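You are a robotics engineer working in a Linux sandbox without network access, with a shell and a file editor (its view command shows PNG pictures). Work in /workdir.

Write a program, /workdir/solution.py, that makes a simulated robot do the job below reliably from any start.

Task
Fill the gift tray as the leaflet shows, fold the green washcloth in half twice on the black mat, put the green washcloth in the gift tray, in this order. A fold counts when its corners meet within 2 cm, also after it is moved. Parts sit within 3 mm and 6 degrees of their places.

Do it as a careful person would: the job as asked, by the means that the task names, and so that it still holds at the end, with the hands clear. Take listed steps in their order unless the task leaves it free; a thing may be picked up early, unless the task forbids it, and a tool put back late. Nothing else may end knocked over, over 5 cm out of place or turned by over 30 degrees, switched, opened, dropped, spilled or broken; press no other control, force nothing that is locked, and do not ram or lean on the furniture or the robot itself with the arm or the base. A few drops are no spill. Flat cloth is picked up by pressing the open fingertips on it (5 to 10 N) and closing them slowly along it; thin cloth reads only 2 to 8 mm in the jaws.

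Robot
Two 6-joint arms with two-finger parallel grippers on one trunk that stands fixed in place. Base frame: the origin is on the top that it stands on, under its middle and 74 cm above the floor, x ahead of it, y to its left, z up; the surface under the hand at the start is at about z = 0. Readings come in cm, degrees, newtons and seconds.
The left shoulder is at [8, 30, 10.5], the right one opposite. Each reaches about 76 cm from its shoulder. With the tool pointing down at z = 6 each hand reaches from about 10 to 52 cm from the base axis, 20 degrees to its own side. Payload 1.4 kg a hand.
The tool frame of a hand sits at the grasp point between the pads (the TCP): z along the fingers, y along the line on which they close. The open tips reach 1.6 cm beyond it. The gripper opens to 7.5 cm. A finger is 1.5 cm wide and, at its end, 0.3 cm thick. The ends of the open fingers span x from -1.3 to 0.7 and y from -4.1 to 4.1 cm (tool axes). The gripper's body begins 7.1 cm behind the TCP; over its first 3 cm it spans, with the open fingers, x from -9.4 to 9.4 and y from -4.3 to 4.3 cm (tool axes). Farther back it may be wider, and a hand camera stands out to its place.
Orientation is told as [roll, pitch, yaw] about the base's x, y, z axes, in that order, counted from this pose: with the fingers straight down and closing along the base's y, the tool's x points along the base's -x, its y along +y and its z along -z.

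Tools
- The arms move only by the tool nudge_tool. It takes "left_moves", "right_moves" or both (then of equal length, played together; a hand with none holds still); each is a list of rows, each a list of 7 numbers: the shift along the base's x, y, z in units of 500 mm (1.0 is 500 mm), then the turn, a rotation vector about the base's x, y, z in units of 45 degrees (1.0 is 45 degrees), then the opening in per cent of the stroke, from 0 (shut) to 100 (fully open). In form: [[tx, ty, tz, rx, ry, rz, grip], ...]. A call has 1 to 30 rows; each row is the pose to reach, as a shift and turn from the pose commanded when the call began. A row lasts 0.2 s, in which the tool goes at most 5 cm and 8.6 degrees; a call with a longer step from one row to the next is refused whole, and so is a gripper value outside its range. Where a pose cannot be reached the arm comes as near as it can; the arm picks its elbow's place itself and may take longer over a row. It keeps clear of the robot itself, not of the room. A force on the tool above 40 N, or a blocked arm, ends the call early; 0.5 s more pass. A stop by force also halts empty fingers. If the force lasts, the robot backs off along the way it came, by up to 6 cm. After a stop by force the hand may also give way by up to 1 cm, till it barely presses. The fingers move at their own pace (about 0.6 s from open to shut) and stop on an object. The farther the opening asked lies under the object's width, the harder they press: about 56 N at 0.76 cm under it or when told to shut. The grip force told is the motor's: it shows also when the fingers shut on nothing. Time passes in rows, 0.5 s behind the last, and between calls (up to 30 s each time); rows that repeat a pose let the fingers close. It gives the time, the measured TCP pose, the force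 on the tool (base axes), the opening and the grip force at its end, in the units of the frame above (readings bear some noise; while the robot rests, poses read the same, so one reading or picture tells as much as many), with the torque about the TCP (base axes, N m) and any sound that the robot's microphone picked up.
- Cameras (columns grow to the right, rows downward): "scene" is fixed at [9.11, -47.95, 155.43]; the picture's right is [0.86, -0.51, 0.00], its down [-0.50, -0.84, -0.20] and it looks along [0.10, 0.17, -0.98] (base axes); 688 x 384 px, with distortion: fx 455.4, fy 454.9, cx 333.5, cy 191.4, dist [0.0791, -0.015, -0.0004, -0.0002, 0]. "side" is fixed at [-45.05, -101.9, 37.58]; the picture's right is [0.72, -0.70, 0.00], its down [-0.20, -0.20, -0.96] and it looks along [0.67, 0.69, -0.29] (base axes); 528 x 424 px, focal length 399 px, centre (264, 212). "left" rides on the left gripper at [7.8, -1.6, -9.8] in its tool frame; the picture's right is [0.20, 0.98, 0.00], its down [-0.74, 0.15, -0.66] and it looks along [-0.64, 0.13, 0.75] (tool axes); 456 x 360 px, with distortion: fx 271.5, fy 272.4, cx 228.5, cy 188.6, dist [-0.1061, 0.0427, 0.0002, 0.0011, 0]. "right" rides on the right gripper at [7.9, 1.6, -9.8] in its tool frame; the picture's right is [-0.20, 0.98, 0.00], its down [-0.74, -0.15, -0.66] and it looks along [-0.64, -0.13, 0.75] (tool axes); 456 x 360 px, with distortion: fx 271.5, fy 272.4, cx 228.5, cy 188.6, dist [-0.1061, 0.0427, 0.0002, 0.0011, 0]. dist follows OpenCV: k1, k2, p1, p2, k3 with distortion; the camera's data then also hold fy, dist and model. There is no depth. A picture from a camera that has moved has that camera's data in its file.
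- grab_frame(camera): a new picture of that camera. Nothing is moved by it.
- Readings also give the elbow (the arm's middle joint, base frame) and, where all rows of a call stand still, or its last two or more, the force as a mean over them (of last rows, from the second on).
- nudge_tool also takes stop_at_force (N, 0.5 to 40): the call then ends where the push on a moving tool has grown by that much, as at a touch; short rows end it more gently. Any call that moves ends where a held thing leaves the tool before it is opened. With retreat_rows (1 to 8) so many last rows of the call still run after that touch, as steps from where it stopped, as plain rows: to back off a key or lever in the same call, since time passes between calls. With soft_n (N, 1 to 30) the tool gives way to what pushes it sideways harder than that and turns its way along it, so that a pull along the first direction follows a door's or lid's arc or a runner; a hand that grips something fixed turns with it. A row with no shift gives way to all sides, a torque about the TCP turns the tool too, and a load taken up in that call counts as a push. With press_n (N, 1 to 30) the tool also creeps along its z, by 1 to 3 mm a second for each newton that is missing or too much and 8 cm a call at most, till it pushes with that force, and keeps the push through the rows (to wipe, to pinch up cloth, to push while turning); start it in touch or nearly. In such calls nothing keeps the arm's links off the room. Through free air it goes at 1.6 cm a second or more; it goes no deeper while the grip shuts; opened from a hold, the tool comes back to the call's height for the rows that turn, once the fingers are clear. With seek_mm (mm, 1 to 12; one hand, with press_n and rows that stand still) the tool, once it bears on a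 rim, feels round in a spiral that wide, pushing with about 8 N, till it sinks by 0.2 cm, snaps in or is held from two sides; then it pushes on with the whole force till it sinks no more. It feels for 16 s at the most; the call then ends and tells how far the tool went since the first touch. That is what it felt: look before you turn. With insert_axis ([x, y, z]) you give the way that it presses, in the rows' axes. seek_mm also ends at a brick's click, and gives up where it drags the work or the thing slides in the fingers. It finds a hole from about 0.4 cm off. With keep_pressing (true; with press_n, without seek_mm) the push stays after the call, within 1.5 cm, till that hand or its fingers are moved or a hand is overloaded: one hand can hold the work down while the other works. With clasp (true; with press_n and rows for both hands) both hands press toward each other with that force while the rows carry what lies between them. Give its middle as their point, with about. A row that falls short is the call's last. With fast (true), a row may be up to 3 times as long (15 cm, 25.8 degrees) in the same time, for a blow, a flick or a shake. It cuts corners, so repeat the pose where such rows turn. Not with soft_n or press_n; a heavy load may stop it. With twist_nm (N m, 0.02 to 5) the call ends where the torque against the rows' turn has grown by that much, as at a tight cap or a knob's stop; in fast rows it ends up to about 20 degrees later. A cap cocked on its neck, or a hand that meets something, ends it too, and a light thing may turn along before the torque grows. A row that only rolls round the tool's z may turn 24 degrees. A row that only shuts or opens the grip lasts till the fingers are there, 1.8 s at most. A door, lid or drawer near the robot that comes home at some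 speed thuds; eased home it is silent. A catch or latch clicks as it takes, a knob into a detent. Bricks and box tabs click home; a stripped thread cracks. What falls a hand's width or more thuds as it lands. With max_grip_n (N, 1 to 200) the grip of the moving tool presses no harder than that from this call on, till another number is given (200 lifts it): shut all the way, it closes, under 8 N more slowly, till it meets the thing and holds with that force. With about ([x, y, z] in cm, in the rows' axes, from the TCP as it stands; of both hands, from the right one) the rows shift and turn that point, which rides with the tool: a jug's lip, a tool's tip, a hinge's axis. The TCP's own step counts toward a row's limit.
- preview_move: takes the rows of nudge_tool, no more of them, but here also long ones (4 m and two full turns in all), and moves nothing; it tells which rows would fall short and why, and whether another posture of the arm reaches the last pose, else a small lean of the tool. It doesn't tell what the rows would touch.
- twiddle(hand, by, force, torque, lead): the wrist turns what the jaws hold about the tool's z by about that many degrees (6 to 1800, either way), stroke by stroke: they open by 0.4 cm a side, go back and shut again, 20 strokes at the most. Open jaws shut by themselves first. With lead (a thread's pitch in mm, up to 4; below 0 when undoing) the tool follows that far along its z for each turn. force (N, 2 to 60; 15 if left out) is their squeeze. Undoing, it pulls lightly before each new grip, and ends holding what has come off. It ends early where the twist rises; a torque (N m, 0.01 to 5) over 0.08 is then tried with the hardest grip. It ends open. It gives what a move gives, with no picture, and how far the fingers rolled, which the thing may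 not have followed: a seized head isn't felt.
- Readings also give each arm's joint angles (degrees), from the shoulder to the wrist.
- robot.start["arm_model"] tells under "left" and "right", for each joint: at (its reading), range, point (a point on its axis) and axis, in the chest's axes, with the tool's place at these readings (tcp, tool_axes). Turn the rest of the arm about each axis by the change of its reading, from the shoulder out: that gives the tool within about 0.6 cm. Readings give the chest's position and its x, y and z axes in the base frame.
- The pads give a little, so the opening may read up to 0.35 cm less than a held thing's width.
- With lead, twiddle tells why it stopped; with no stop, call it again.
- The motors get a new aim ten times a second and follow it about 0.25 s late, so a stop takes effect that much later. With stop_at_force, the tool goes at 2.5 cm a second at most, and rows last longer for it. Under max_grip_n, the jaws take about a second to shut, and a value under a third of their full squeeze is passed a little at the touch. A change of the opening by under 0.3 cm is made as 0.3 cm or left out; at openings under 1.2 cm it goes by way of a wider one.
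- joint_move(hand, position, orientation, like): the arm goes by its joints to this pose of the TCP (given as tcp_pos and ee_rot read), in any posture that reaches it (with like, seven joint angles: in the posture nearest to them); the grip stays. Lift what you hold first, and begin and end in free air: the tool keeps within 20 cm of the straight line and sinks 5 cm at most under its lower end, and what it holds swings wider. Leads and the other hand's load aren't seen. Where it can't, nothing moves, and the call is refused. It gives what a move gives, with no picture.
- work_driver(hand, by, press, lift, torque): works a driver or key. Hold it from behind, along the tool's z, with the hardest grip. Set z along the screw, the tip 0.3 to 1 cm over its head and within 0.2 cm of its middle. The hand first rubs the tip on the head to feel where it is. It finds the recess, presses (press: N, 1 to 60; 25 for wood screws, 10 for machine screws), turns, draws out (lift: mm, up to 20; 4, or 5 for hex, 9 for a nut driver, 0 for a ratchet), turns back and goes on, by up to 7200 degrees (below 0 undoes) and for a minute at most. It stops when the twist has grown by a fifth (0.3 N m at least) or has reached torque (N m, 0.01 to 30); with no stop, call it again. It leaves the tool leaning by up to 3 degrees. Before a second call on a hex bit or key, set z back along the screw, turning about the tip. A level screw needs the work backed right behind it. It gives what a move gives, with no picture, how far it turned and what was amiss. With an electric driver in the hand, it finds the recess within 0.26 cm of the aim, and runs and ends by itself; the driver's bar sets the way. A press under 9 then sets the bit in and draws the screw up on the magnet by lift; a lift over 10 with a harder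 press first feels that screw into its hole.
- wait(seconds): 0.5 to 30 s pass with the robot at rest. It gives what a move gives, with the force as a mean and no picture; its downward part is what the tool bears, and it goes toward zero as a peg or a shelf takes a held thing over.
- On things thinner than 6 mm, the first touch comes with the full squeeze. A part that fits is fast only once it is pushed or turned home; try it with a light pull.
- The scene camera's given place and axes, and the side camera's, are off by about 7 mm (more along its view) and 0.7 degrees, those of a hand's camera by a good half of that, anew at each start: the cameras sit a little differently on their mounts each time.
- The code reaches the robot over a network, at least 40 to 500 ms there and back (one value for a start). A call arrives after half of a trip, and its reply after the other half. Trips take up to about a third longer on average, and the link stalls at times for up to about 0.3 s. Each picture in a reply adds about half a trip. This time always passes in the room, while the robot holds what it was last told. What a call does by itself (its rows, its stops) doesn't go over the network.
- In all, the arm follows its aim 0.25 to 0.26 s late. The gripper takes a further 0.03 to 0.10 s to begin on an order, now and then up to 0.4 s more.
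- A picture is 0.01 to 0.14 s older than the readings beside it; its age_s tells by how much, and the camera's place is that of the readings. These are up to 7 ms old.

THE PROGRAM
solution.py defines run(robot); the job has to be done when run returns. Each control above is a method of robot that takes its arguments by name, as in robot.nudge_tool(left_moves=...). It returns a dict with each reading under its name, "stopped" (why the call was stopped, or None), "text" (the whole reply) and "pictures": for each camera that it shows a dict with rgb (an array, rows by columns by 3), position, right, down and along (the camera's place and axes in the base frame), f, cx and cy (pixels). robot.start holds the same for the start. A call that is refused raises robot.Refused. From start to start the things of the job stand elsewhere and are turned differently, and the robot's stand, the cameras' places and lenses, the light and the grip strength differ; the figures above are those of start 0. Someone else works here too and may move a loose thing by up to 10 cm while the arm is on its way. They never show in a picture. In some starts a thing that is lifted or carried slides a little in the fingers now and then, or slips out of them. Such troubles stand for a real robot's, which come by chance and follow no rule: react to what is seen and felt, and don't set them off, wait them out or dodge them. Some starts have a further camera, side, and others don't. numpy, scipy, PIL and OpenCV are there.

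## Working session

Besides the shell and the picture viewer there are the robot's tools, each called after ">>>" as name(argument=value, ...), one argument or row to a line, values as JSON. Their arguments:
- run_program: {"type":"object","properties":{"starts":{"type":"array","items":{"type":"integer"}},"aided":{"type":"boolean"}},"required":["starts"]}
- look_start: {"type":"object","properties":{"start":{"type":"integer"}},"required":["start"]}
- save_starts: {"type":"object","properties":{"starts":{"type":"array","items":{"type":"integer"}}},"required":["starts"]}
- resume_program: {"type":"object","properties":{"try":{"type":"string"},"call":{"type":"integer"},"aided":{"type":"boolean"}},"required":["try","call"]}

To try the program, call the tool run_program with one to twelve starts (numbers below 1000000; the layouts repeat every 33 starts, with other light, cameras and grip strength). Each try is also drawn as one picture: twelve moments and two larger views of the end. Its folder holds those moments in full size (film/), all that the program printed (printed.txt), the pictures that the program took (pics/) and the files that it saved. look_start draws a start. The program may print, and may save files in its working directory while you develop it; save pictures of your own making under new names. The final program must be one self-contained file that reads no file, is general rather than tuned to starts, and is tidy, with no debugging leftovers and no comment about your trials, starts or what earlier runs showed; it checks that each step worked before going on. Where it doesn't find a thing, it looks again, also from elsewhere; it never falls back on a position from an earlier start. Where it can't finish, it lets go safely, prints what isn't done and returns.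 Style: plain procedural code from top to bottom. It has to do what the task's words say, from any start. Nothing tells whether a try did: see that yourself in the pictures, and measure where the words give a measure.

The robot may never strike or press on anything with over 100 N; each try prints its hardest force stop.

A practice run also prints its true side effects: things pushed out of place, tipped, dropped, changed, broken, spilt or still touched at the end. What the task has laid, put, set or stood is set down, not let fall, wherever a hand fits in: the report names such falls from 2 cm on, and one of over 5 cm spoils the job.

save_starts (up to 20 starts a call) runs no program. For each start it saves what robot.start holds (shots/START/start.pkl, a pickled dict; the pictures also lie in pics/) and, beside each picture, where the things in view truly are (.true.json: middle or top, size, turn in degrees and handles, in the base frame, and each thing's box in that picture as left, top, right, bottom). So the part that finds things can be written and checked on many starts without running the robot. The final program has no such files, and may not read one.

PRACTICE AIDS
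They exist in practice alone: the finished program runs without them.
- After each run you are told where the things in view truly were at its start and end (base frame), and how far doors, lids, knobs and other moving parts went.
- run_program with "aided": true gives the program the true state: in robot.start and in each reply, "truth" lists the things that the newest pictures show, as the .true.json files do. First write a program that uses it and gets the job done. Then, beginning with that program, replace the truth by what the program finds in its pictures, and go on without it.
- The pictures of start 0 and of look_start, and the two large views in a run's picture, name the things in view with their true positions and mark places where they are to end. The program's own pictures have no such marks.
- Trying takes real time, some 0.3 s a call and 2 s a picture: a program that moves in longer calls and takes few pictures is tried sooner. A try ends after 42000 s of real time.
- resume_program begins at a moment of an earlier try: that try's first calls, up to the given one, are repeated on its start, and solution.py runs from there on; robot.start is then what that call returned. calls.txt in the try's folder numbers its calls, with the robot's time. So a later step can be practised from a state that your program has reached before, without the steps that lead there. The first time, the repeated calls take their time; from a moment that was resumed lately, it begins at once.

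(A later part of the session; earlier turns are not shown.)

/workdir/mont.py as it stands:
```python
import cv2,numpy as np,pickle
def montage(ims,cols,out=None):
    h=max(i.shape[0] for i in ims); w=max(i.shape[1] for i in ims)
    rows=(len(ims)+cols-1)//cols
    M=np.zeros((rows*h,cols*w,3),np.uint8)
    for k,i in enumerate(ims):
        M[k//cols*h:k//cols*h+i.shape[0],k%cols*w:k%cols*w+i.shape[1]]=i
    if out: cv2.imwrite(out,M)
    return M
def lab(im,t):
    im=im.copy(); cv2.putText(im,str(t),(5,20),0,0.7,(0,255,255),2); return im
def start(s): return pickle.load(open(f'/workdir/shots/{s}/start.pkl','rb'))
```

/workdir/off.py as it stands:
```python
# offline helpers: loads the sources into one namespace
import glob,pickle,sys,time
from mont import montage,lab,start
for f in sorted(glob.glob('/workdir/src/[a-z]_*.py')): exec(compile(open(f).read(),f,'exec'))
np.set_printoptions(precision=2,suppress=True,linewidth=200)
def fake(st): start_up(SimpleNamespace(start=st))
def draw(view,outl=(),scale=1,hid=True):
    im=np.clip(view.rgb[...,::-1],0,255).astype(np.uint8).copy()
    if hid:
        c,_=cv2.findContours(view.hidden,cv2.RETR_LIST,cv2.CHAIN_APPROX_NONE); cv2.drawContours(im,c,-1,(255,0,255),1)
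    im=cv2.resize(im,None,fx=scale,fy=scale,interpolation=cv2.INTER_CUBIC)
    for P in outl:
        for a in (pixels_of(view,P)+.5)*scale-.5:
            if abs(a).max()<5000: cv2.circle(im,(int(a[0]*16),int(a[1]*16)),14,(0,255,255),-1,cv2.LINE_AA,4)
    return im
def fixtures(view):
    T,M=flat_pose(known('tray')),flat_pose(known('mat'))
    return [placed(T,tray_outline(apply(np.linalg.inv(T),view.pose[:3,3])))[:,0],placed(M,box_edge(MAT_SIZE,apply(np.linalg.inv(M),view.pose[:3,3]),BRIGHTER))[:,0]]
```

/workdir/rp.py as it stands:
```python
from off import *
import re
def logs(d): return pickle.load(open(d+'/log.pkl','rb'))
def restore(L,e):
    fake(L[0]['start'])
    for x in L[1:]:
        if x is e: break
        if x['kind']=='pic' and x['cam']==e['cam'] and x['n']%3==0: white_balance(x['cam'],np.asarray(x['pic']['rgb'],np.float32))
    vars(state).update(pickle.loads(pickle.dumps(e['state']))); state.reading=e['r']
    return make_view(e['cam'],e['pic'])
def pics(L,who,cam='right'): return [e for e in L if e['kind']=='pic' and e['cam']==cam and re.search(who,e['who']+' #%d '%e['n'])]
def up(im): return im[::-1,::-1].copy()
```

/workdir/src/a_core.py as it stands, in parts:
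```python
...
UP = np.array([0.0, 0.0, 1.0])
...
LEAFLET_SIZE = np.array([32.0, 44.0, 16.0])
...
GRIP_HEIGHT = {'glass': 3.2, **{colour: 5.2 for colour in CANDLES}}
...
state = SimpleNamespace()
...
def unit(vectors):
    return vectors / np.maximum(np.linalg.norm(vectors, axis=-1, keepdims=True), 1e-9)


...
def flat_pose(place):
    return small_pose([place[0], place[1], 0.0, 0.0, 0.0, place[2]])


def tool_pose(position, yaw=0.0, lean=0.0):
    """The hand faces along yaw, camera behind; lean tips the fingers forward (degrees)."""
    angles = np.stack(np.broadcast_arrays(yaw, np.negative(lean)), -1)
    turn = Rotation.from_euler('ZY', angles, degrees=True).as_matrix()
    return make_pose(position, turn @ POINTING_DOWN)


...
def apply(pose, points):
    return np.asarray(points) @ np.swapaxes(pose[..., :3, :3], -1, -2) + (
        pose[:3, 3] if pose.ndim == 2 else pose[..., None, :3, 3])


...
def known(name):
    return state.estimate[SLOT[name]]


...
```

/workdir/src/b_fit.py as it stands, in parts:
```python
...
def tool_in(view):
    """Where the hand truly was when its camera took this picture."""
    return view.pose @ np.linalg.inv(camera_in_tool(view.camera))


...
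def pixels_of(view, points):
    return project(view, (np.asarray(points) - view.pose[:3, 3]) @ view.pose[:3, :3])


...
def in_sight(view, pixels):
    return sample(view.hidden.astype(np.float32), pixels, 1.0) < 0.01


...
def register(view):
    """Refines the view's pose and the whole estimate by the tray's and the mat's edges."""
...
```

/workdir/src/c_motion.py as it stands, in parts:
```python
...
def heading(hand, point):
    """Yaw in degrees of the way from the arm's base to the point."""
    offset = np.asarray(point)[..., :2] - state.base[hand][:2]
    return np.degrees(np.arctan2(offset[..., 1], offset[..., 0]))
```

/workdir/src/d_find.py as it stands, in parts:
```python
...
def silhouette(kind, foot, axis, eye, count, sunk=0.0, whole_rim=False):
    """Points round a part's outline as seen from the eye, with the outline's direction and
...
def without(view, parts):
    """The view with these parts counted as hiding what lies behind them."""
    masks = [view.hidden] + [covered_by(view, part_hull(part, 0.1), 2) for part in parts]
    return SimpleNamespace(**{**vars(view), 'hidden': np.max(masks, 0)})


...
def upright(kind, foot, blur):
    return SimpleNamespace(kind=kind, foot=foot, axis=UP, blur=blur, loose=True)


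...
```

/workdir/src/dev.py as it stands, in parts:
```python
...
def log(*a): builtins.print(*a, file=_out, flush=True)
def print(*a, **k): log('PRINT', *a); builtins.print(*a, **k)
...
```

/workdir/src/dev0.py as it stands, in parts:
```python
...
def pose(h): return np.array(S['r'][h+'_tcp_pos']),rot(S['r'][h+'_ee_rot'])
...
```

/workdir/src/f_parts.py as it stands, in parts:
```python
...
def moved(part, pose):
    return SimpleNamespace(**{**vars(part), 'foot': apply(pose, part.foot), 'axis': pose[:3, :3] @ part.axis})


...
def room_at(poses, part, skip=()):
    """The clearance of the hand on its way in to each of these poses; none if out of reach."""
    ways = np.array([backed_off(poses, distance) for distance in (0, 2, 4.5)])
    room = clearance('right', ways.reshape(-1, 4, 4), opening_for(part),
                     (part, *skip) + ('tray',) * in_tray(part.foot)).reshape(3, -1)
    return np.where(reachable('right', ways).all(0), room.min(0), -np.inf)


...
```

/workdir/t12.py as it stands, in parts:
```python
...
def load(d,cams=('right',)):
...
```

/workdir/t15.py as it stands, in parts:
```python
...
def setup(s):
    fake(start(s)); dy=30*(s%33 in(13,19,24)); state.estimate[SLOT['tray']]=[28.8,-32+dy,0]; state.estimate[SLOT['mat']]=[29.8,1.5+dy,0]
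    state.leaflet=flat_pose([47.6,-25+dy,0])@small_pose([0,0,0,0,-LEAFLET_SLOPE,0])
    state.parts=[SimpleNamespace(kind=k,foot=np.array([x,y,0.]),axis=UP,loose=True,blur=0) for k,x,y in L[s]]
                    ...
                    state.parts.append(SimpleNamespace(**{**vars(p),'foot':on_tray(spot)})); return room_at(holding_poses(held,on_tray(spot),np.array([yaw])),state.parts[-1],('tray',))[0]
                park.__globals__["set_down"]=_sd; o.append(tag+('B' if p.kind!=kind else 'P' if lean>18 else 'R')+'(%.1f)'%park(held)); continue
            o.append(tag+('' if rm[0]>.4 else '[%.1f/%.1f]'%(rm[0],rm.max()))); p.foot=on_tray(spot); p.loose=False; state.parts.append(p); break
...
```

```bash
cd /workdir && python3 sm.py 015 p | cut -c1-200; python3 sm.py 015 c | cut -c1-170; cat mv.py; for s in 23 26; do python3 - $s <<'E'
import pickle,sys,numpy as np
L=pickle.load(open(f'runs/015_start{sys.argv[1]}/log.pkl','rb'))
seen=set()
for e in L:
    if e['kind']=='pic':
        for t in e['truth']:
            if 'votive' in t['name'] and t['tilt']>45 and t['name'] not in seen: seen.add(t['name']); print(sys.argv[1],e['n'],e['who'],t)
E
done; grep -n "left the tool" runs/015_*/out.txt | cut -c1-150
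```

```text
21 gl 5:0.16 gl 2:0.04 gl 3:-0.01 gl- gl 3:0.06 bl 2:-0.03 bl 2:0.01 pu 2:-0.07 cr 2:-0.08 pi 2:0.01 PRINT Done: the tray is filled and the folded washcloth lies in it.
22 gl 2:-0.02 gl 2:-0.07 gl 2:-0.04 gl 3:-0.00 bl 2:-0.09 pu 2:-0.07 cr 2:-0.05 pi 3:0.02 PRINT Done: the tray is filled and the folded washcloth lies in it.
23 gl 2:0.03 gl 5:0.04 gl 3:0.11 gl gl 3:0.46 bl 3:-0.03 pu 3:-0.05 cr 2:-0.01 pi pi PRINT Not done: fill the gift tray, fold the washcloth, fold it again, put it in the tray (the pink is not in its p
25 gl 3:-0.00 gl 2:-0.00 gl 2:-0.02 gl 2:0.05 gl 2:0.09 bl 2:-0.11 pu pu 2:-0.09 cr 3:-0.01 pi 3:-0.01 pi 2:0.06 PRINT Done: the tray is filled and the folded washcloth lies in it.
26 gl 2:0.02 gl 4:0.08 gl gl 4:0.06 PRINT Not done: fill the gift tray, fold the washcloth, fold it again, put it in the tray (the glass is not in its place).
27 gl 5:0.02 gl 2:-0.00 gl 2:-0.00 gl 4:-0.09 bl 2:-0.04 pu 2:-0.06 cr 2:-0.03 pi 2:-0.04 PRINT Done: the tray is filled and the folded washcloth lies in it.
28 gl 5:0.09 gl 2:0.03 gl 5:1.05 2:-0.06 gl 3:0.10 gl 5:0.20 bl 3:0.00 pu 2:-0.02 pu 2:0.07 cr 2:-0.04 pi 2:0.08 PRINT Done: the tray is filled and the folded washcloth lies in it.
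29 gl 2:0.04 gl 2:-0.07 gl 2:0.01 PRINT Not done: fill the gift tray, fold the washcloth, fold it again, put it in the tray (there is no room to take the glass).
30 gl 2:0.00 gl- gl gl 2:0.08 gl 2:-0.12 gl 4:0.13 bl 3:-0.08 pu 2:-0.08 cr 2:0.00 pi 2:0.01 PRINT Done: the tray is filled and the folded washcloth lies in it.
31 gl 4:0.07 gl 3:0.09 gl 4:0.10 gl 3:0.37 bl 3:-0.00 pu 3:0.13 pu 3:0.02 cr 2:-0.02 pi 2:0.03 PRINT Done: the tray is filled and the folded washcloth lies in it.
32 gl 2:0.05 gl- gl 2:0.04 gl 3:-0.01 pu 3:-0.06 gl 3:0.14 gl 3:0.07 bl 3:-0.05 pu 2:0.01 cr 2:-0.03 pi 3:0.04 PRINT Done: the tray is filled and the folded washcloth lies in it.
46 gl 3:0.09 gl 4:0.14 gl 5:0.07 gl 2:0.06 bl 4:-0.05 pu 3:-0.02 cr 3:0.00 pi 3:0.01 PRINT Done: the tray is filled and the folded washcloth lies in it.
21 g0.35/0.35 F1(-0.2 -1.0|0.0 -0.4) g0.75 [0.2 0.0|-0.2 -0.5|-0.5 -0.8]=1.1 g1.1 [-0.5 -0.2|-0.3 -0.9|-0.5 -1.1]=1.2 PRINT Done: the tray is filled and the folded washcl
22 g0.34/0.35 F1(-0.1 -1.0|0.0 -0.3) g0.75 [0.2 -0.1|-0.2 -0.4|-0.3 -0.8]=0.9 g1.12 [-0.4 -0.4|-0.4 -0.6|-0.2 -0.8]=0.8 PRINT Done: the tray is filled and the folded wash
23 PRINT Not done: fill the gift tray, fold the washcloth, fold it again, put it in the tray (the pink is not in its place).
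25 g0.35/0.35 F1(0.0 -0.8|-0.2 -0.4) g0.77 [-0.2 -0.2|-0.4 -0.5|-0.6 -1.1]=1.3 g1.12 [-0.9 -0.2|-0.5 -0.7|-0.6 -1.1]=1.3 PRINT Done: the tray is filled and the folded was
26 PRINT Not done: fill the gift tray, fold the washcloth, fold it again, put it in the tray (the glass is not in its place).
27 g0.42/0.36 F1(0.1 -0.9|-0.3 -0.1) g0.68 [0.1 0.0|-0.4 -0.1|0.1 -1.0]=1.0 g0.92 [-0.7 -1.2|-0.8 -1.0|-0.1 -1.8]=1.8 PRINT Done: the tray is filled and the folded washcl
28 g0.35/0.35 F1(-0.1 -0.9|0.2 -0.4) g0.74 [0.5 -0.2|-0.1 -0.4|-0.1 -0.9]=0.9 g1.13 [-0.3 -0.3|-0.2 -0.8|-0.2 -0.8]=0.8 PRINT Done: the tray is filled and the folded wash
29 PRINT Not done: fill the gift tray, fold the washcloth, fold it again, put it in the tray (there is no room to take the glass).
30 g0.34/0.37 F1(0.0 -0.8|-0.1 -0.2) g0.74 [0.0 0.2|-0.3 -0.3|-0.5 -0.5]=0.9 g1.12 [-0.9 -0.3|-0.7 -0.5|-0.8 -0.7]=1.1 PRINT Done: the tray is filled and the folded washc
31 g0.34/0.34 F1(-0.1 -0.9|0.0 -0.2) g0.74 [0.1 0.2|-0.2 -0.2|-0.2 -0.9]=1.1 g1.08 [-0.6 0.6|-0.5 0.1|0.1 -0.8]=1.6 PRINT Done: the tray is filled and the folded washclot
32 g0.34/0.36 F1(-0.1 -1.1|0.0 -0.2) g0.76 [0.1 -0.1|-0.2 -0.2|-0.3 -0.9]=0.9 g1.15 [-0.7 0.4|-0.5 -0.1|0.0 -0.9]=1.5 PRINT Done: the tray is filled and the folded washcl
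46 g0.34/0.65 F1(-0.3 -1.2|-0.4 0.4) g0.72 [0.5 0.9|-0.4 0.3|-0.3 -0.5]=1.6 g1.1 [-0.2 0.6|-0.6 -0.4|-0.2 -1.0]=1.6 PRINT Done: the tray is filled and the folded washclot
# mv.py dirs: when did other things move
import sys,pickle,numpy as np
for d in sys.argv[1:]:
    L=pickle.load(open(d+'/log.pkl','rb')); last={}; o=[]
    for e in L:
        T=e['start'].get('truth') if e['kind']=='start' else e.get('truth'); n=e.get('n',0)
        names=[t['name'] for t in T or []]
        for t in T or []:
            if names.count(t['name'])>1 or 'votive' in t['name'] or 'cloth' in t['name'] or 'centre' not in t: continue
            p=np.array(t['centre']); q=last.get(t['name'])
            if q is not None and np.linalg.norm(p-q[0])>.15: o.append('%s #%d-%d %s'%(t['name'],q[1],n,(p-q[0]).round(1).tolist()))
            last[t['name']]=p,n
    print(d[9:],'; '.join(o))
23 176 look_from<search<seat {'name': 'pink votive candle', 'centre': [42.8, -54.3, 2.1], 'size': [4.2, 4.2, 6.7], 'yaw': 120.0, 'tilt': 90, 'foot_top_z': [-0.4, 4.6]}
26 60 close_in<take<seat {'name': 'votive glass', 'centre': [13.3, -47.9, 2.5], 'size': [5.0, 5.0, 3.6], 'yaw': 90.0, 'tilt': 90, 'foot_top_z': [-1.0, 6.0]}
runs/015_start23/out.txt:127:#87 t=140.1 21r 7s  | r [51.05, -59.08, 10.54] [0.5, -27.0, -34.8] F[-13.9, 7.3, -4.7] g1.86 stopped in row 5 (right hand
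runs/015_start23/out.txt:244:#159 t=263.7 22r 9s  | r [41.42, -63.98, 17.42] [0.1, -26.0, -45.1] F[-6.4, 6.9, -5.1] g0.8 stopped in row 5 (right hand)
runs/015_start23/out.txt:260:#172 t=284.1 23r 11s  | r [32.55, -54.99, 16.82] [-1.7, -23.0, -36.8] F[1.3, -1.2, 1.0] g0.0 stopped in row 10 (right han
runs/015_start25/out.txt:180:#120 t=203.7 15r 7s  | r [37.0, -51.31, 12.2] [-0.5, -5.5, -32.2] F[5.8, -3.7, 4.1] g2.05 stopped in row 6 (right hand): 
runs/015_start26/out.txt:81:#56 t=87.5 23r 5s  | r [7.8, -46.02, 10.74] [-0.8, -2.9, -91.2] F[-1.0, -4.7, 2.6] g1.96 stopped in row 5 (right hand): th
runs/015_start30/out.txt:77:#64 t=112.5 17r 9s  | r [37.46, -56.41, 11.67] [1.1, -18.6, -43.8] F[5.7, -6.5, 2.2] g0.93 stopped in row 7 (right hand): 
```

```bash
cd /workdir && sed -n '76,100p' runs/015_start26/out.txt | cut -c1-150; sed -n '238,268p' runs/015_start23/out.txt | cut -c1-130; cat > t39.py <<'E'
from rp import *
ims=[]
for s,name in((23,'pink'),(26,'glass')):
    L=logs(f'runs/015_start{s}'); C=[]
    for e in pics(L,'.'):
        T=[t for t in e['truth'] if name in t['name'] and t['tilt']>45]
        if not T: continue
        v=restore(L,e); register(v); c=np.array(T[0]['centre']); p=pixels_of(v,c); d=np.linalg.norm(c-v.pose[:3,3])
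        if 40<p[0]<416 and 40<p[1]<320 and in_sight(v,p[None,None])[0,0]: C.append((d,e['n'],v,p))
    for d,n,v,p in sorted(C,key=lambda c:c[0])[:5]:
        h=5.5*272/d; M=np.array([[150/h,0,150-p[0]*150/h],[0,150/h,150-p[1]*150/h]])
        ims.append(lab(up(cv2.warpAffine(np.clip(v.rgb[...,::-1],0,255).astype(np.uint8),M,(300,300),flags=cv2.INTER_CUBIC)),'%d #%d d%.0f'%(s,n,d)))
montage(ims,5,'v/a.png')
E
python3 t39.py
```

```text
#53 t=83.2 6r 4s  | r [6.99, -46.17, 3.58] [-0.3, -3.2, -96.3] F[0.7, -0.2, 2.5] g6.5  
#54 t=85.0 3r 4s {'max_grip_n': 30} | r [6.92, -46.14, 3.45] [-0.6, -3.3, -96.5] F[0.7, -0.1, 1.6] g4.93  
#55 pic right see_held<take<seat
  held (array([ 0.26, -0.06,  3.18]), array([ -3.75,   0.65, -57.17]), 0.84)
took glass True
#56 t=87.5 23r 5s  | r [7.8, -46.02, 10.74] [-0.8, -2.9, -91.2] F[-1.0, -4.7, 2.6] g1.96 stopped in row 5 (right hand): the held thing left the tool; 
#57 t=89.1 2r 3s  | r [7.82, -46.03, 10.74] [-0.7, -2.9, -91.4] F[0.4, 0.8, 0.4] g6.5  
#58 t=90.3 3r 2s  | r [7.82, -45.57, 15.05] [-0.7, -2.7, -91.6] F[0.0, 1.0, -2.2] g6.5  
#59 t=94.7 16r 7s  | r [32.12, -66.78, 7.45] [-0.4, -6.4, -53.1] F[2.4, -2.8, 0.2] g6.5  
#60 pic right close_in<take<seat
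close_in glass [ 32.5 -68.    0. ] [-0.02  0.27  0.25] 0.76
#61 t=97.1 6r 4s  | r [32.74, -67.21, 4.21] [-0.4, -7.8, -53.0] F[2.1, -3.6, 3.2] g6.5  
#62 t=98.0 1r 1s  | r [32.59, -67.08, 3.3] [-0.3, -6.3, -53.4] F[-2.6, 3.0, -1.3] g6.5  
#63 t=100.0 3r 5s {'max_grip_n': 30} | r [32.59, -67.12, 3.28] [-0.3, -6.3, -53.4] F[0.5, -1.0, 0.6] g4.92  
#64 pic right see_held<take<seat
  held None
  held None
took glass True
#65 t=105.0 20r 13s  | r [25.92, -41.99, 7.81] [0.8, -5.5, 1.4] F[0.2, -0.8, 0.9] g4.92  
#66 pic right see_held<bring<set_down
  held (array([ 0.38, -0.03,  2.95]), array([ -8.41,   0.19, -56.68]), 0.74)
bring glass miss [ 0.05 -0.13  1.62] axis [0.71 0.25] reg 0.96 94
#67 t=106.5 2r 4s  | r [25.78, -41.84, 6.19] [1.1, -5.9, 1.6] F[-0.1, -0.5, -0.5] g4.92  
#68 pic right see_held<bring<set_down
  held (array([ 0.44, -0.05,  2.9 ]), array([ -8.84,   0.43, -56.61]), 0.87)
#155 t=257.5 1r 2s  | r [41.54, -63.94, 5.49] [0.2, -15.7, -45.5] F[-5.3, 5.4, -2.1] g5.62  
#156 t=258.6 1r 3s  | r [41.46, -64.19, 5.78] [-0.2, -16.0, -45.5] F[10.3, -9.7, 2.5] g5.62  
#157 t=260.7 3r 5s {'max_grip_n': 30} | r [41.56, -64.08, 5.9] [-0.1, -16.1, -45.3] F[3.3, -2.5, 2.2] g4.05  
#158 pic right see_held<take<seat
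  held (array([ 1.31, -0.04,  5.07]), array([-12.33,   0.25, -55.96]), 1.0)
took pink True
#159 t=263.7 22r 9s  | r [41.42, -63.98, 17.42] [0.1, -26.0, -45.1] F[-6.4, 6.9, -5.1] g0.8 stopped in row 5 (right hand): the hel
#160 t=265.3 2r 3s  | r [41.45, -63.95, 17.64] [0.0, -26.2, -45.0] F[-2.0, 2.2, -2.2] g5.66  
#161 t=266.9 4r 4s  | r [40.27, -62.56, 21.83] [0.0, -28.2, -44.8] F[-1.4, 1.7, -5.2] g5.66  
#162 t=268.6 4r 5s  | r [38.76, -61.49, 13.35] [-0.2, -13.5, -45.6] F[-10.0, 9.4, -6.5] g7.47  
#163 pic right look_from<search<seat
#164 t=271.7 5r 8s  | r [41.62, -63.45, 9.88] [0.4, -15.7, -44.8] F[1.7, -1.9, 0.6] g5.68  
#165 pic right close_in<take<seat
close_in pink [ 42.2  -63.02   0.  ] [0.01 0.17 0.1 ] 1.00
#166 t=274.6 6r 5s  | r [42.78, -64.15, 6.27] [0.3, -16.6, -44.5] F[-0.3, 0.4, 0.8] g5.68  
#167 t=275.6 1r 2s  | r [42.51, -63.94, 5.5] [0.0, -15.4, -44.4] F[-5.2, 4.8, -2.1] g5.68  
#168 t=276.5 1r 2s  | r [42.52, -63.85, 5.22] [0.1, -15.5, -44.4] F[-4.6, 3.4, -1.6] g5.68  
#169 t=277.4 1r 2s  | r [42.55, -63.96, 5.72] [-0.1, -15.9, -44.7] F[-11.8, 9.5, -4.5] g5.68  
#170 t=279.4 3r 4s {'max_grip_n': 30} | r [42.55, -63.99, 5.94] [-0.1, -16.2, -44.8] F[-1.8, 1.8, -0.8] g4.05  
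#171 pic right see_held<take<seat
  held (array([ 1.24, -0.04,  4.91]), array([-12.76,   0.27, -55.86]), 1.0)
took pink True
#172 t=284.1 23r 11s  | r [32.55, -54.99, 16.82] [-1.7, -23.0, -36.8] F[1.3, -1.2, 1.0] g0.0 stopped in row 10 (right hand): the h
#173 t=285.7 2r 3s  | r [32.59, -54.94, 16.82] [-1.7, -23.0, -36.7] F[-0.8, 0.1, 1.2] g5.64  
#174 t=287.3 4r 3s  | r [31.55, -53.93, 20.68] [-1.6, -22.6, -36.7] F[-1.7, 2.2, -4.1] g5.64  
#175 t=289.3 6r 4s  | r [39.52, -61.23, 13.79] [0.0, -14.6, -44.3] F[-4.8, 4.8, -4.3] g7.5  
#176 pic right look_from<search<seat
#177 t=291.8 5r 4s  | r [37.68, -53.13, 13.3] [-0.2, -7.7, -38.1] F[0.6, 0.8, -0.2] g7.5  
#178 pic right look_from<search<seat
#179 t=295.6 11r 6s  | r [25.71, -28.7, 12.83] [0.1, 1.6, 0.7] F[-3.8, 0.2, -1.8] g7.5  
#180 pic right look_from<search<seat
```

View /workdir/v/a.png

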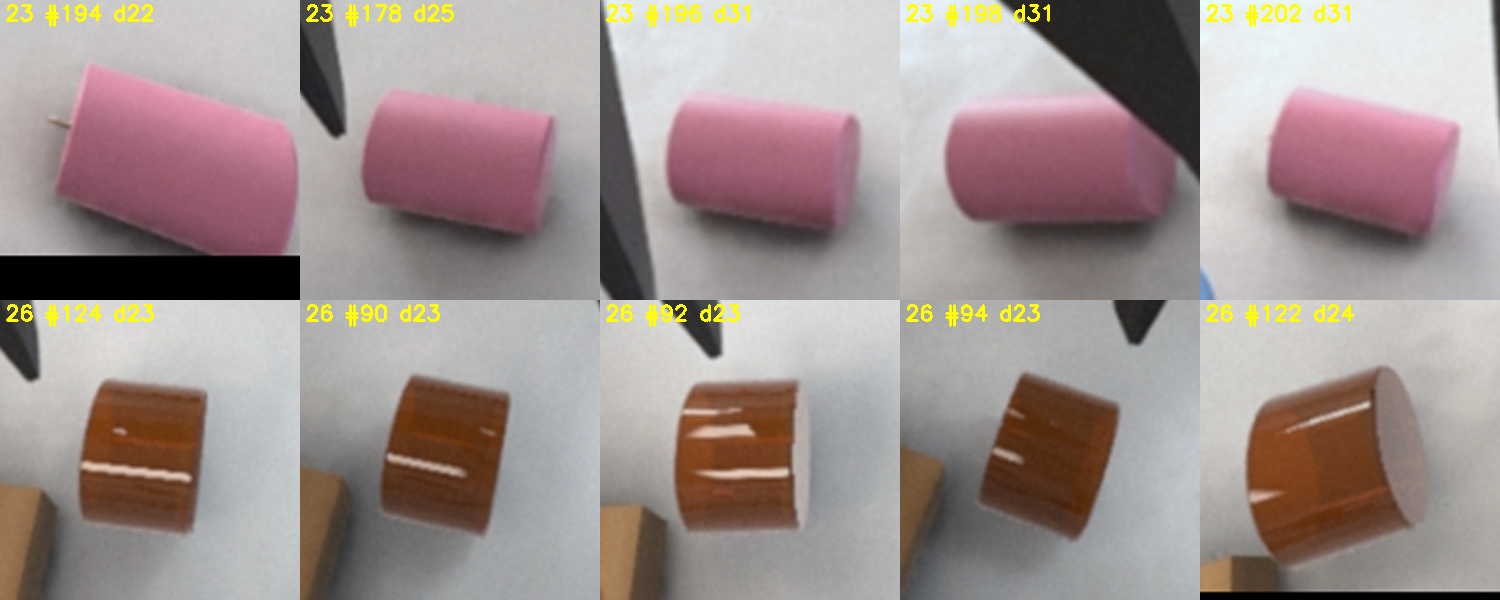

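```bash
cd /workdir && python3 - <<'E'
import pickle,numpy as np
for s in (22,23,25,26,30,31):
    L=pickle.load(open(f'runs/015_start{s}/log.pkl','rb')); last=None
    for e in L:
        if e['kind']=='pic':
            t=[t for t in e['truth'] if t['name']=='gift tray' and 'centre' in t]
            if t:
                c=t[0]['centre'][:2]
                if last and c!=last[1]: print(s,last[0],e['n'],e['who'],last[1],c)
                last=e['n'],c
E
sed -i "s/'(%.1f)'%park(held))/str(park(held) or ''))/" t15.py; python3 t15.py | grep -n "room\|!" | cut -c1-130
```

```text
22 80 84 shows_at<set_down<seat [28.8, -32.0] [28.7, -32.1]
23 103 107 shows_at<set_down<seat [28.8, -32.0] [28.5, -32.5]
25 66 70 shows_at<set_down<seat [28.8, -32.0] [28.8, -32.1]
26 72 76 shows_at<set_down<seat [28.8, -32.0] [28.8, -32.1]
30 75 79 shows_at<set_down<seat [28.8, -32.0] [28.8, -32.1]
30 107 111 shows_at<set_down<seat [28.8, -32.1] [28.6, -32.4]
30 233 235 dev_look<spread_out<lay_in_bay [28.6, -32.4] [28.6, -32.5]
31 88 92 shows_at<set_down<seat [28.8, -32.0] [28.6, -32.4]
1:0 gl5 gl5 gl29P gl5 gl25!1.1P gl5 bl5 pu5 cr5 pi13 9s
13:12 gl5 gl5 gl9 gl21P gl5 bl5 there is no room to take the purple 9s
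17:16 gl5 gl5 gl33!1.2P gl5 gl41P gl5 bl5 pu5 cr9 pi9 8s
29:28 gl5 gl5 gl5 pu21B gl29!0.6P gl5 bl5 pu5 cr5 pi13 12s
30:29 gl5 gl5 gl5 there is no room to take the glass 22s
33:32 gl5 gl9 gl9 pu17!0.9B gl53!0.5P gl5 bl5 pu5 cr5 pi5 11s
```

```bash
cd /workdir && sed -n '/^#84 /,/^#94 /p' runs/015_start31/out.txt | cut -c1-140; sed -n '/^#101 /,/^#108 /p' runs/015_start23/out.txt | cut -c1-140; cat > t40.py <<'E'
from t15 import *
import off
for s,k in((12,'purple'),(29,'glass'),(28,'glass'),(32,'glass')):
    setup(s); p=max([p for p in state.parts if p.kind==k],key=lambda p:p.foot[0]); state.parts=[p]
    for size in ([32,44,16],[32,43,16],[32,42,16],[32,44,3],[32,42,3]):
        off.LEAFLET_SIZE[:]=size
        yaws,leans=(g.ravel() for g in np.meshgrid(np.arange(-100,101,10),np.arange(-11,54,4)))
        P=tool_pose(p.foot+UP*GRIP_HEIGHT[p.kind],heading('right',p.foot)+yaws,leans); r=room_at(P,p)
        print(s,p.foot,size,'%.2f'%r.max(),yaws[r.argmax()],leans[r.argmax()],(r>.5).sum())
E
python3 t40.py; grep -h leaflet runs/015_start29/*.txt | head -2; python3 - <<'E'
import pickle
L=pickle.load(open('/workdir/runs/015_start29/log.pkl','rb'))
e=[e for e in L if e['kind']=='pic'][-1]; print(e['state']['leaflet'].round(2)); print([t for e in L[1:8] if e['kind']=='pic' for t in e['truth'] if t['name']=='leaflet'][0])
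E
```

```text
#84 pic right see_held<bring<set_down
  held (array([ 0.64, -0.04,  2.48]), array([-18.68,   0.51, -54.17]), 0.77)
bring glass miss [ 0.05 -0.01  1.86] axis [-0.49  0.42] reg 0.92 79
#85 t=139.8 2r 4s  | r [18.97, -43.35, 6.27] [-1.6, -19.6, -2.3] F[1.9, 0.4, 3.2] g4.87  
#86 pic right see_held<bring<set_down
  held (array([ 0.79, -0.06,  2.3 ]), array([-20.85,   0.6 , -53.37]), 0.74)
bring glass miss [-0.25  0.05  0.1 ] axis [2.26 0.07] reg 0.87 69
#87 t=141.4 1r 3s  | r [19.1, -43.36, 6.07] [-0.7, -21.1, -2.8] F[1.3, -0.9, 0.8] g4.87  
#88 pic right see_held<bring<set_down
  held (array([ 0.8 , -0.07,  2.3 ]), array([-21.1 ,   0.59, -53.27]), 0.74)
bring glass miss [-0.04  0.08 -0.11] axis [ 0.93 -0.78] reg 0.86 70
#89 t=145.0 11r 10s {'press_n': 5, 'insert_axis': [0, 0, -1]} | r [19.1, -43.37, 4.86] [-1.1, -21.8, -2.6] F[0.3, -1.3, 7.2] g4.87  
lowered glass depth 1.59 left 0.37
#90 t=146.3 2r 4s  | r [19.24, -43.23, 4.89] [-0.6, -22.1, -2.8] F[-0.4, 0.5, 6.5] g6.45  
#91 t=147.8 4r 4s  | r [17.38, -43.55, 8.23] [-1.0, -21.5, -2.7] F[1.3, 2.1, -1.8] g6.48  
#92 pic right shows_at<set_down<seat
placed glass (array([-0.46,  0.01,  0.3 ]), array([1.59, 0.45]), 0.69)
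#93 t=154.2 19r 10s  | r [33.08, -68.02, 9.62] [-1.3, -11.1, -55.5] F[-8.4, 9.8, -5.0] g5.67  
#94 pic right close_in<take<seat
#101 pic right see_held<bring<set_down
  held (array([ 0.8 , -0.06,  2.21]), array([-20.4 ,   0.61, -53.54]), 0.74)
bring glass miss [-0.18  0.05  0.07] axis [ 2.08 -0.14] reg 0.93 79
#102 t=162.1 1r 4s  | r [19.46, -43.28, 6.1] [-1.4, -22.0, -1.1] F[2.5, -0.4, -0.1] g4.86  
#103 pic right see_held<bring<set_down
  held (array([ 0.8 , -0.06,  2.21]), array([-20.63,   0.54, -53.46]), 0.69)
bring glass miss [-0.03  0.   -0.1 ] axis [ 0.67 -0.23] reg 0.94 79
#104 t=165.8 11r 14s {'press_n': 5, 'insert_axis': [0, 0, -1]} | r [19.42, -43.25, 4.96] [-1.3, -22.3, -1.1] F[-0.8, 0.7, 7.6] g4.86  
lowered glass depth 1.60 left 0.46
#105 t=167.1 2r 5s  | r [19.59, -43.16, 4.95] [-1.2, -22.9, -1.2] F[-0.5, 2.9, 6.1] g6.44  
#106 t=168.7 4r 5s  | r [17.58, -43.22, 8.11] [-1.4, -22.1, -1.3] F[0.4, 1.0, -2.2] g6.46  
#107 pic right shows_at<set_down<seat
placed glass (array([-0.42,  0.01,  0.23]), array([1.18, 0.54]), 0.64)
#108 t=174.4 16r 9s  | r [16.9, -54.2, 10.72] [-0.4, -8.7, -67.0] F[0.4, -0.6, 0.9] g5.6  
12 [ 57.1 -51.    0. ] [32, 44, 16] 0.33 60 53 0
12 [ 57.1 -51.    0. ] [32, 43, 16] 0.83 60 53 1
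12 [ 57.1 -51.    0. ] [32, 42, 16] 1.04 60 53 1
12 [ 57.1 -51.    0. ] [32, 44, 3] 0.33 60 53 0
12 [ 57.1 -51.    0. ] [32, 42, 3] 1.33 60 53 4
29 [ 57.  -51.4   0. ] [32, 44, 16] 0.16 60 53 0
29 [ 57.  -51.4   0. ] [32, 43, 16] 0.18 60 53 0
29 [ 57.  -51.4   0. ] [32, 42, 16] 0.22 60 53 0
29 [ 57.  -51.4   0. ] [32, 44, 3] 0.37 60 53 0
29 [ 57.  -51.4   0. ] [32, 42, 3] 0.87 60 53 1
28 [ 50.9 -51.4   0. ] [32, 44, 16] 0.78 70 45 11
28 [ 50.9 -51.4   0. ] [32, 43, 16] 1.28 70 45 26
28 [ 50.9 -51.4   0. ] [32, 42, 16] 1.78 70 45 31
28 [ 50.9 -51.4   0. ] [32, 44, 3] 0.86 70 37 12
28 [ 50.9 -51.4   0. ] [32, 42, 3] 1.81 70 41 43
32 [ 57.6 -52.9   0. ] [32, 44, 16] 0.50 60 53 1
32 [ 57.6 -52.9   0. ] [32, 43, 16] 1.00 60 53 18
32 [ 57.6 -52.9   0. ] [32, 42, 16] 1.50 60 53 25
32 [ 57.6 -52.9   0. ] [32, 44, 3] 0.57 60 53 1
32 [ 57.6 -52.9   0. ] [32, 42, 3] 1.53 60 53 29
[[ 5.400e-01  2.000e-02 -8.400e-01  4.736e+01]
 [-1.000e-02  1.000e+00  2.000e-02 -2.416e+01]
 [ 8.400e-01  0.000e+00  5.400e-01  0.000e+00]
 [ 0.000e+00  0.000e+00  0.000e+00  1.000e+00]]
{'name': 'leaflet', 'centre': [56.7, -25.0, 13.3], 'size': [42.0, 19.3, 26.5], 'yaw': -90.0, 'tilt': 0, 'foot_top_z': [0.0, 26.5]}
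```

```bash
cd /workdir && cat > t41.py <<'E'
from rp import *
import off
G=off.__dict__; G['log']=lambda *a:0
ims=[]
for s,ns in((31,(80,82,84,88)),(23,(95,97,99,103)),(30,(99,101,103,107))):
    L=logs(f'runs/015_start{s}'); txt=open(f'runs/015_start{s}/out.txt').read().split('\n')
    for e in pics(L,'see_held'):
        if not ns[0]<=e['n']<=ns[-1]: continue
        i=[k for k,l in enumerate(txt) if l.startswith('#%d pic'%e['n'])][0]
        line=[l for l in txt[i+1:i+3] if l.startswith('  held') and 'None' not in l]
        if not line: continue
        x=[float(a) for a in re.findall(r'-?\d+\.\d*',line[0])]
        held=upright('glass',np.array(x[:3]),0); held.axis=unit(np.array(x[3:6]))
        v=restore(L,e); p=moved(held,tool_in(v)); rim=silhouette('glass',p.foot,p.axis,v.pose[:3,3],30,0,True)[0]; im=draw(v,[rim],2,False)
        c=(pixels_of(v,p.foot+2*p.axis)*2).astype(int); ims.append(lab(up(im[c[1]-150:c[1]+150,c[0]-150:c[0]+150]),'%d #%d'%(s,e['n'])))
        v=without(v,[p]); register(v); p=moved(held,tool_in(v))
        t=min([t for t in e['truth'] if 'glass' in t['name']],key=lambda t:np.linalg.norm(t['centre']-p.foot))
        T=flat_pose([28.8,-32,0])@np.linalg.inv(flat_pose(known('tray')))
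        print(s,e['n'],x,apply(T,p.foot+1.8*p.axis)-t['centre'],t['centre'],t['tilt'],'%.1f'%np.degrees(np.arccos(p.axis[2])))
montage(ims,6,'v/a.png')
E
python3 t41.py
```

```text
31 82 [0.65, -0.03, 2.41, -18.64, 0.37, -54.18, 0.8] [0.59 0.   0.32] [49.3, -63.8, 1.8] 0 1.2
31 84 [0.64, -0.04, 2.48, -18.68, 0.51, -54.17, 0.77] [ 0.14  0.   -0.04] [19.7, -42.3, 7.0] 0 0.7
31 86 [0.79, -0.06, 2.3, -20.85, 0.6, -53.37, 0.74] [ 0.03 -0.05  0.  ] [19.6, -42.2, 5.2] 1 2.3
31 88 [0.8, -0.07, 2.3, -21.1, 0.59, -53.27, 0.74] [ 0.09 -0.05 -0.02] [19.7, -42.2, 5.0] 1 1.2
23 97 [0.6, -0.03, 2.43, -18.42, 0.32, -54.26, 0.78] [ 0.58 -0.17  0.22] [51.7, -58.7, 1.8] 0 1.0
23 99 [0.67, -0.05, 2.36, -18.61, 0.57, -54.19, 0.71] [ 0.12  0.05 -0.02] [19.5, -42.1, 6.7] 1 0.1
23 101 [0.8, -0.06, 2.21, -20.4, 0.61, -53.54, 0.74] [ 0.08 -0.06  0.08] [19.6, -42.2, 5.1] 1 2.1
23 103 [0.8, -0.06, 2.21, -20.63, 0.54, -53.46, 0.69] [ 0.09 -0.01 -0.  ] [19.7, -42.3, 5.0] 1 0.7
30 99 [0.65, -0.05, 2.75, -14.48, 0.64, -55.44, 0.76] [ 0.35 -0.23  0.32] [40.7, -68.3, 1.8] 0 1.5
30 101 [0.75, -0.07, 2.62, -15.91, 0.86, -55.04, 0.9] [0.07 0.06 0.03] [19.4, -42.3, 6.8] 1 1.8
30 103 [0.78, -0.07, 2.64, -16.59, 0.91, -54.84, 0.68] [0.02 0.08 0.01] [19.9, -42.3, 5.1] 1 1.0
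30 105 [0.76, -0.06, 2.68, -16.61, 0.83, -54.83, 0.7] [ 0.12  0.05 -0.04] [19.6, -42.2, 4.9] 2 0.6
30 107 [0.81, -0.07, 2.62, -16.85, 0.88, -54.76, 0.65] [0.03 0.08 0.03] [19.7, -42.4, 5.0] 1 0.2
```

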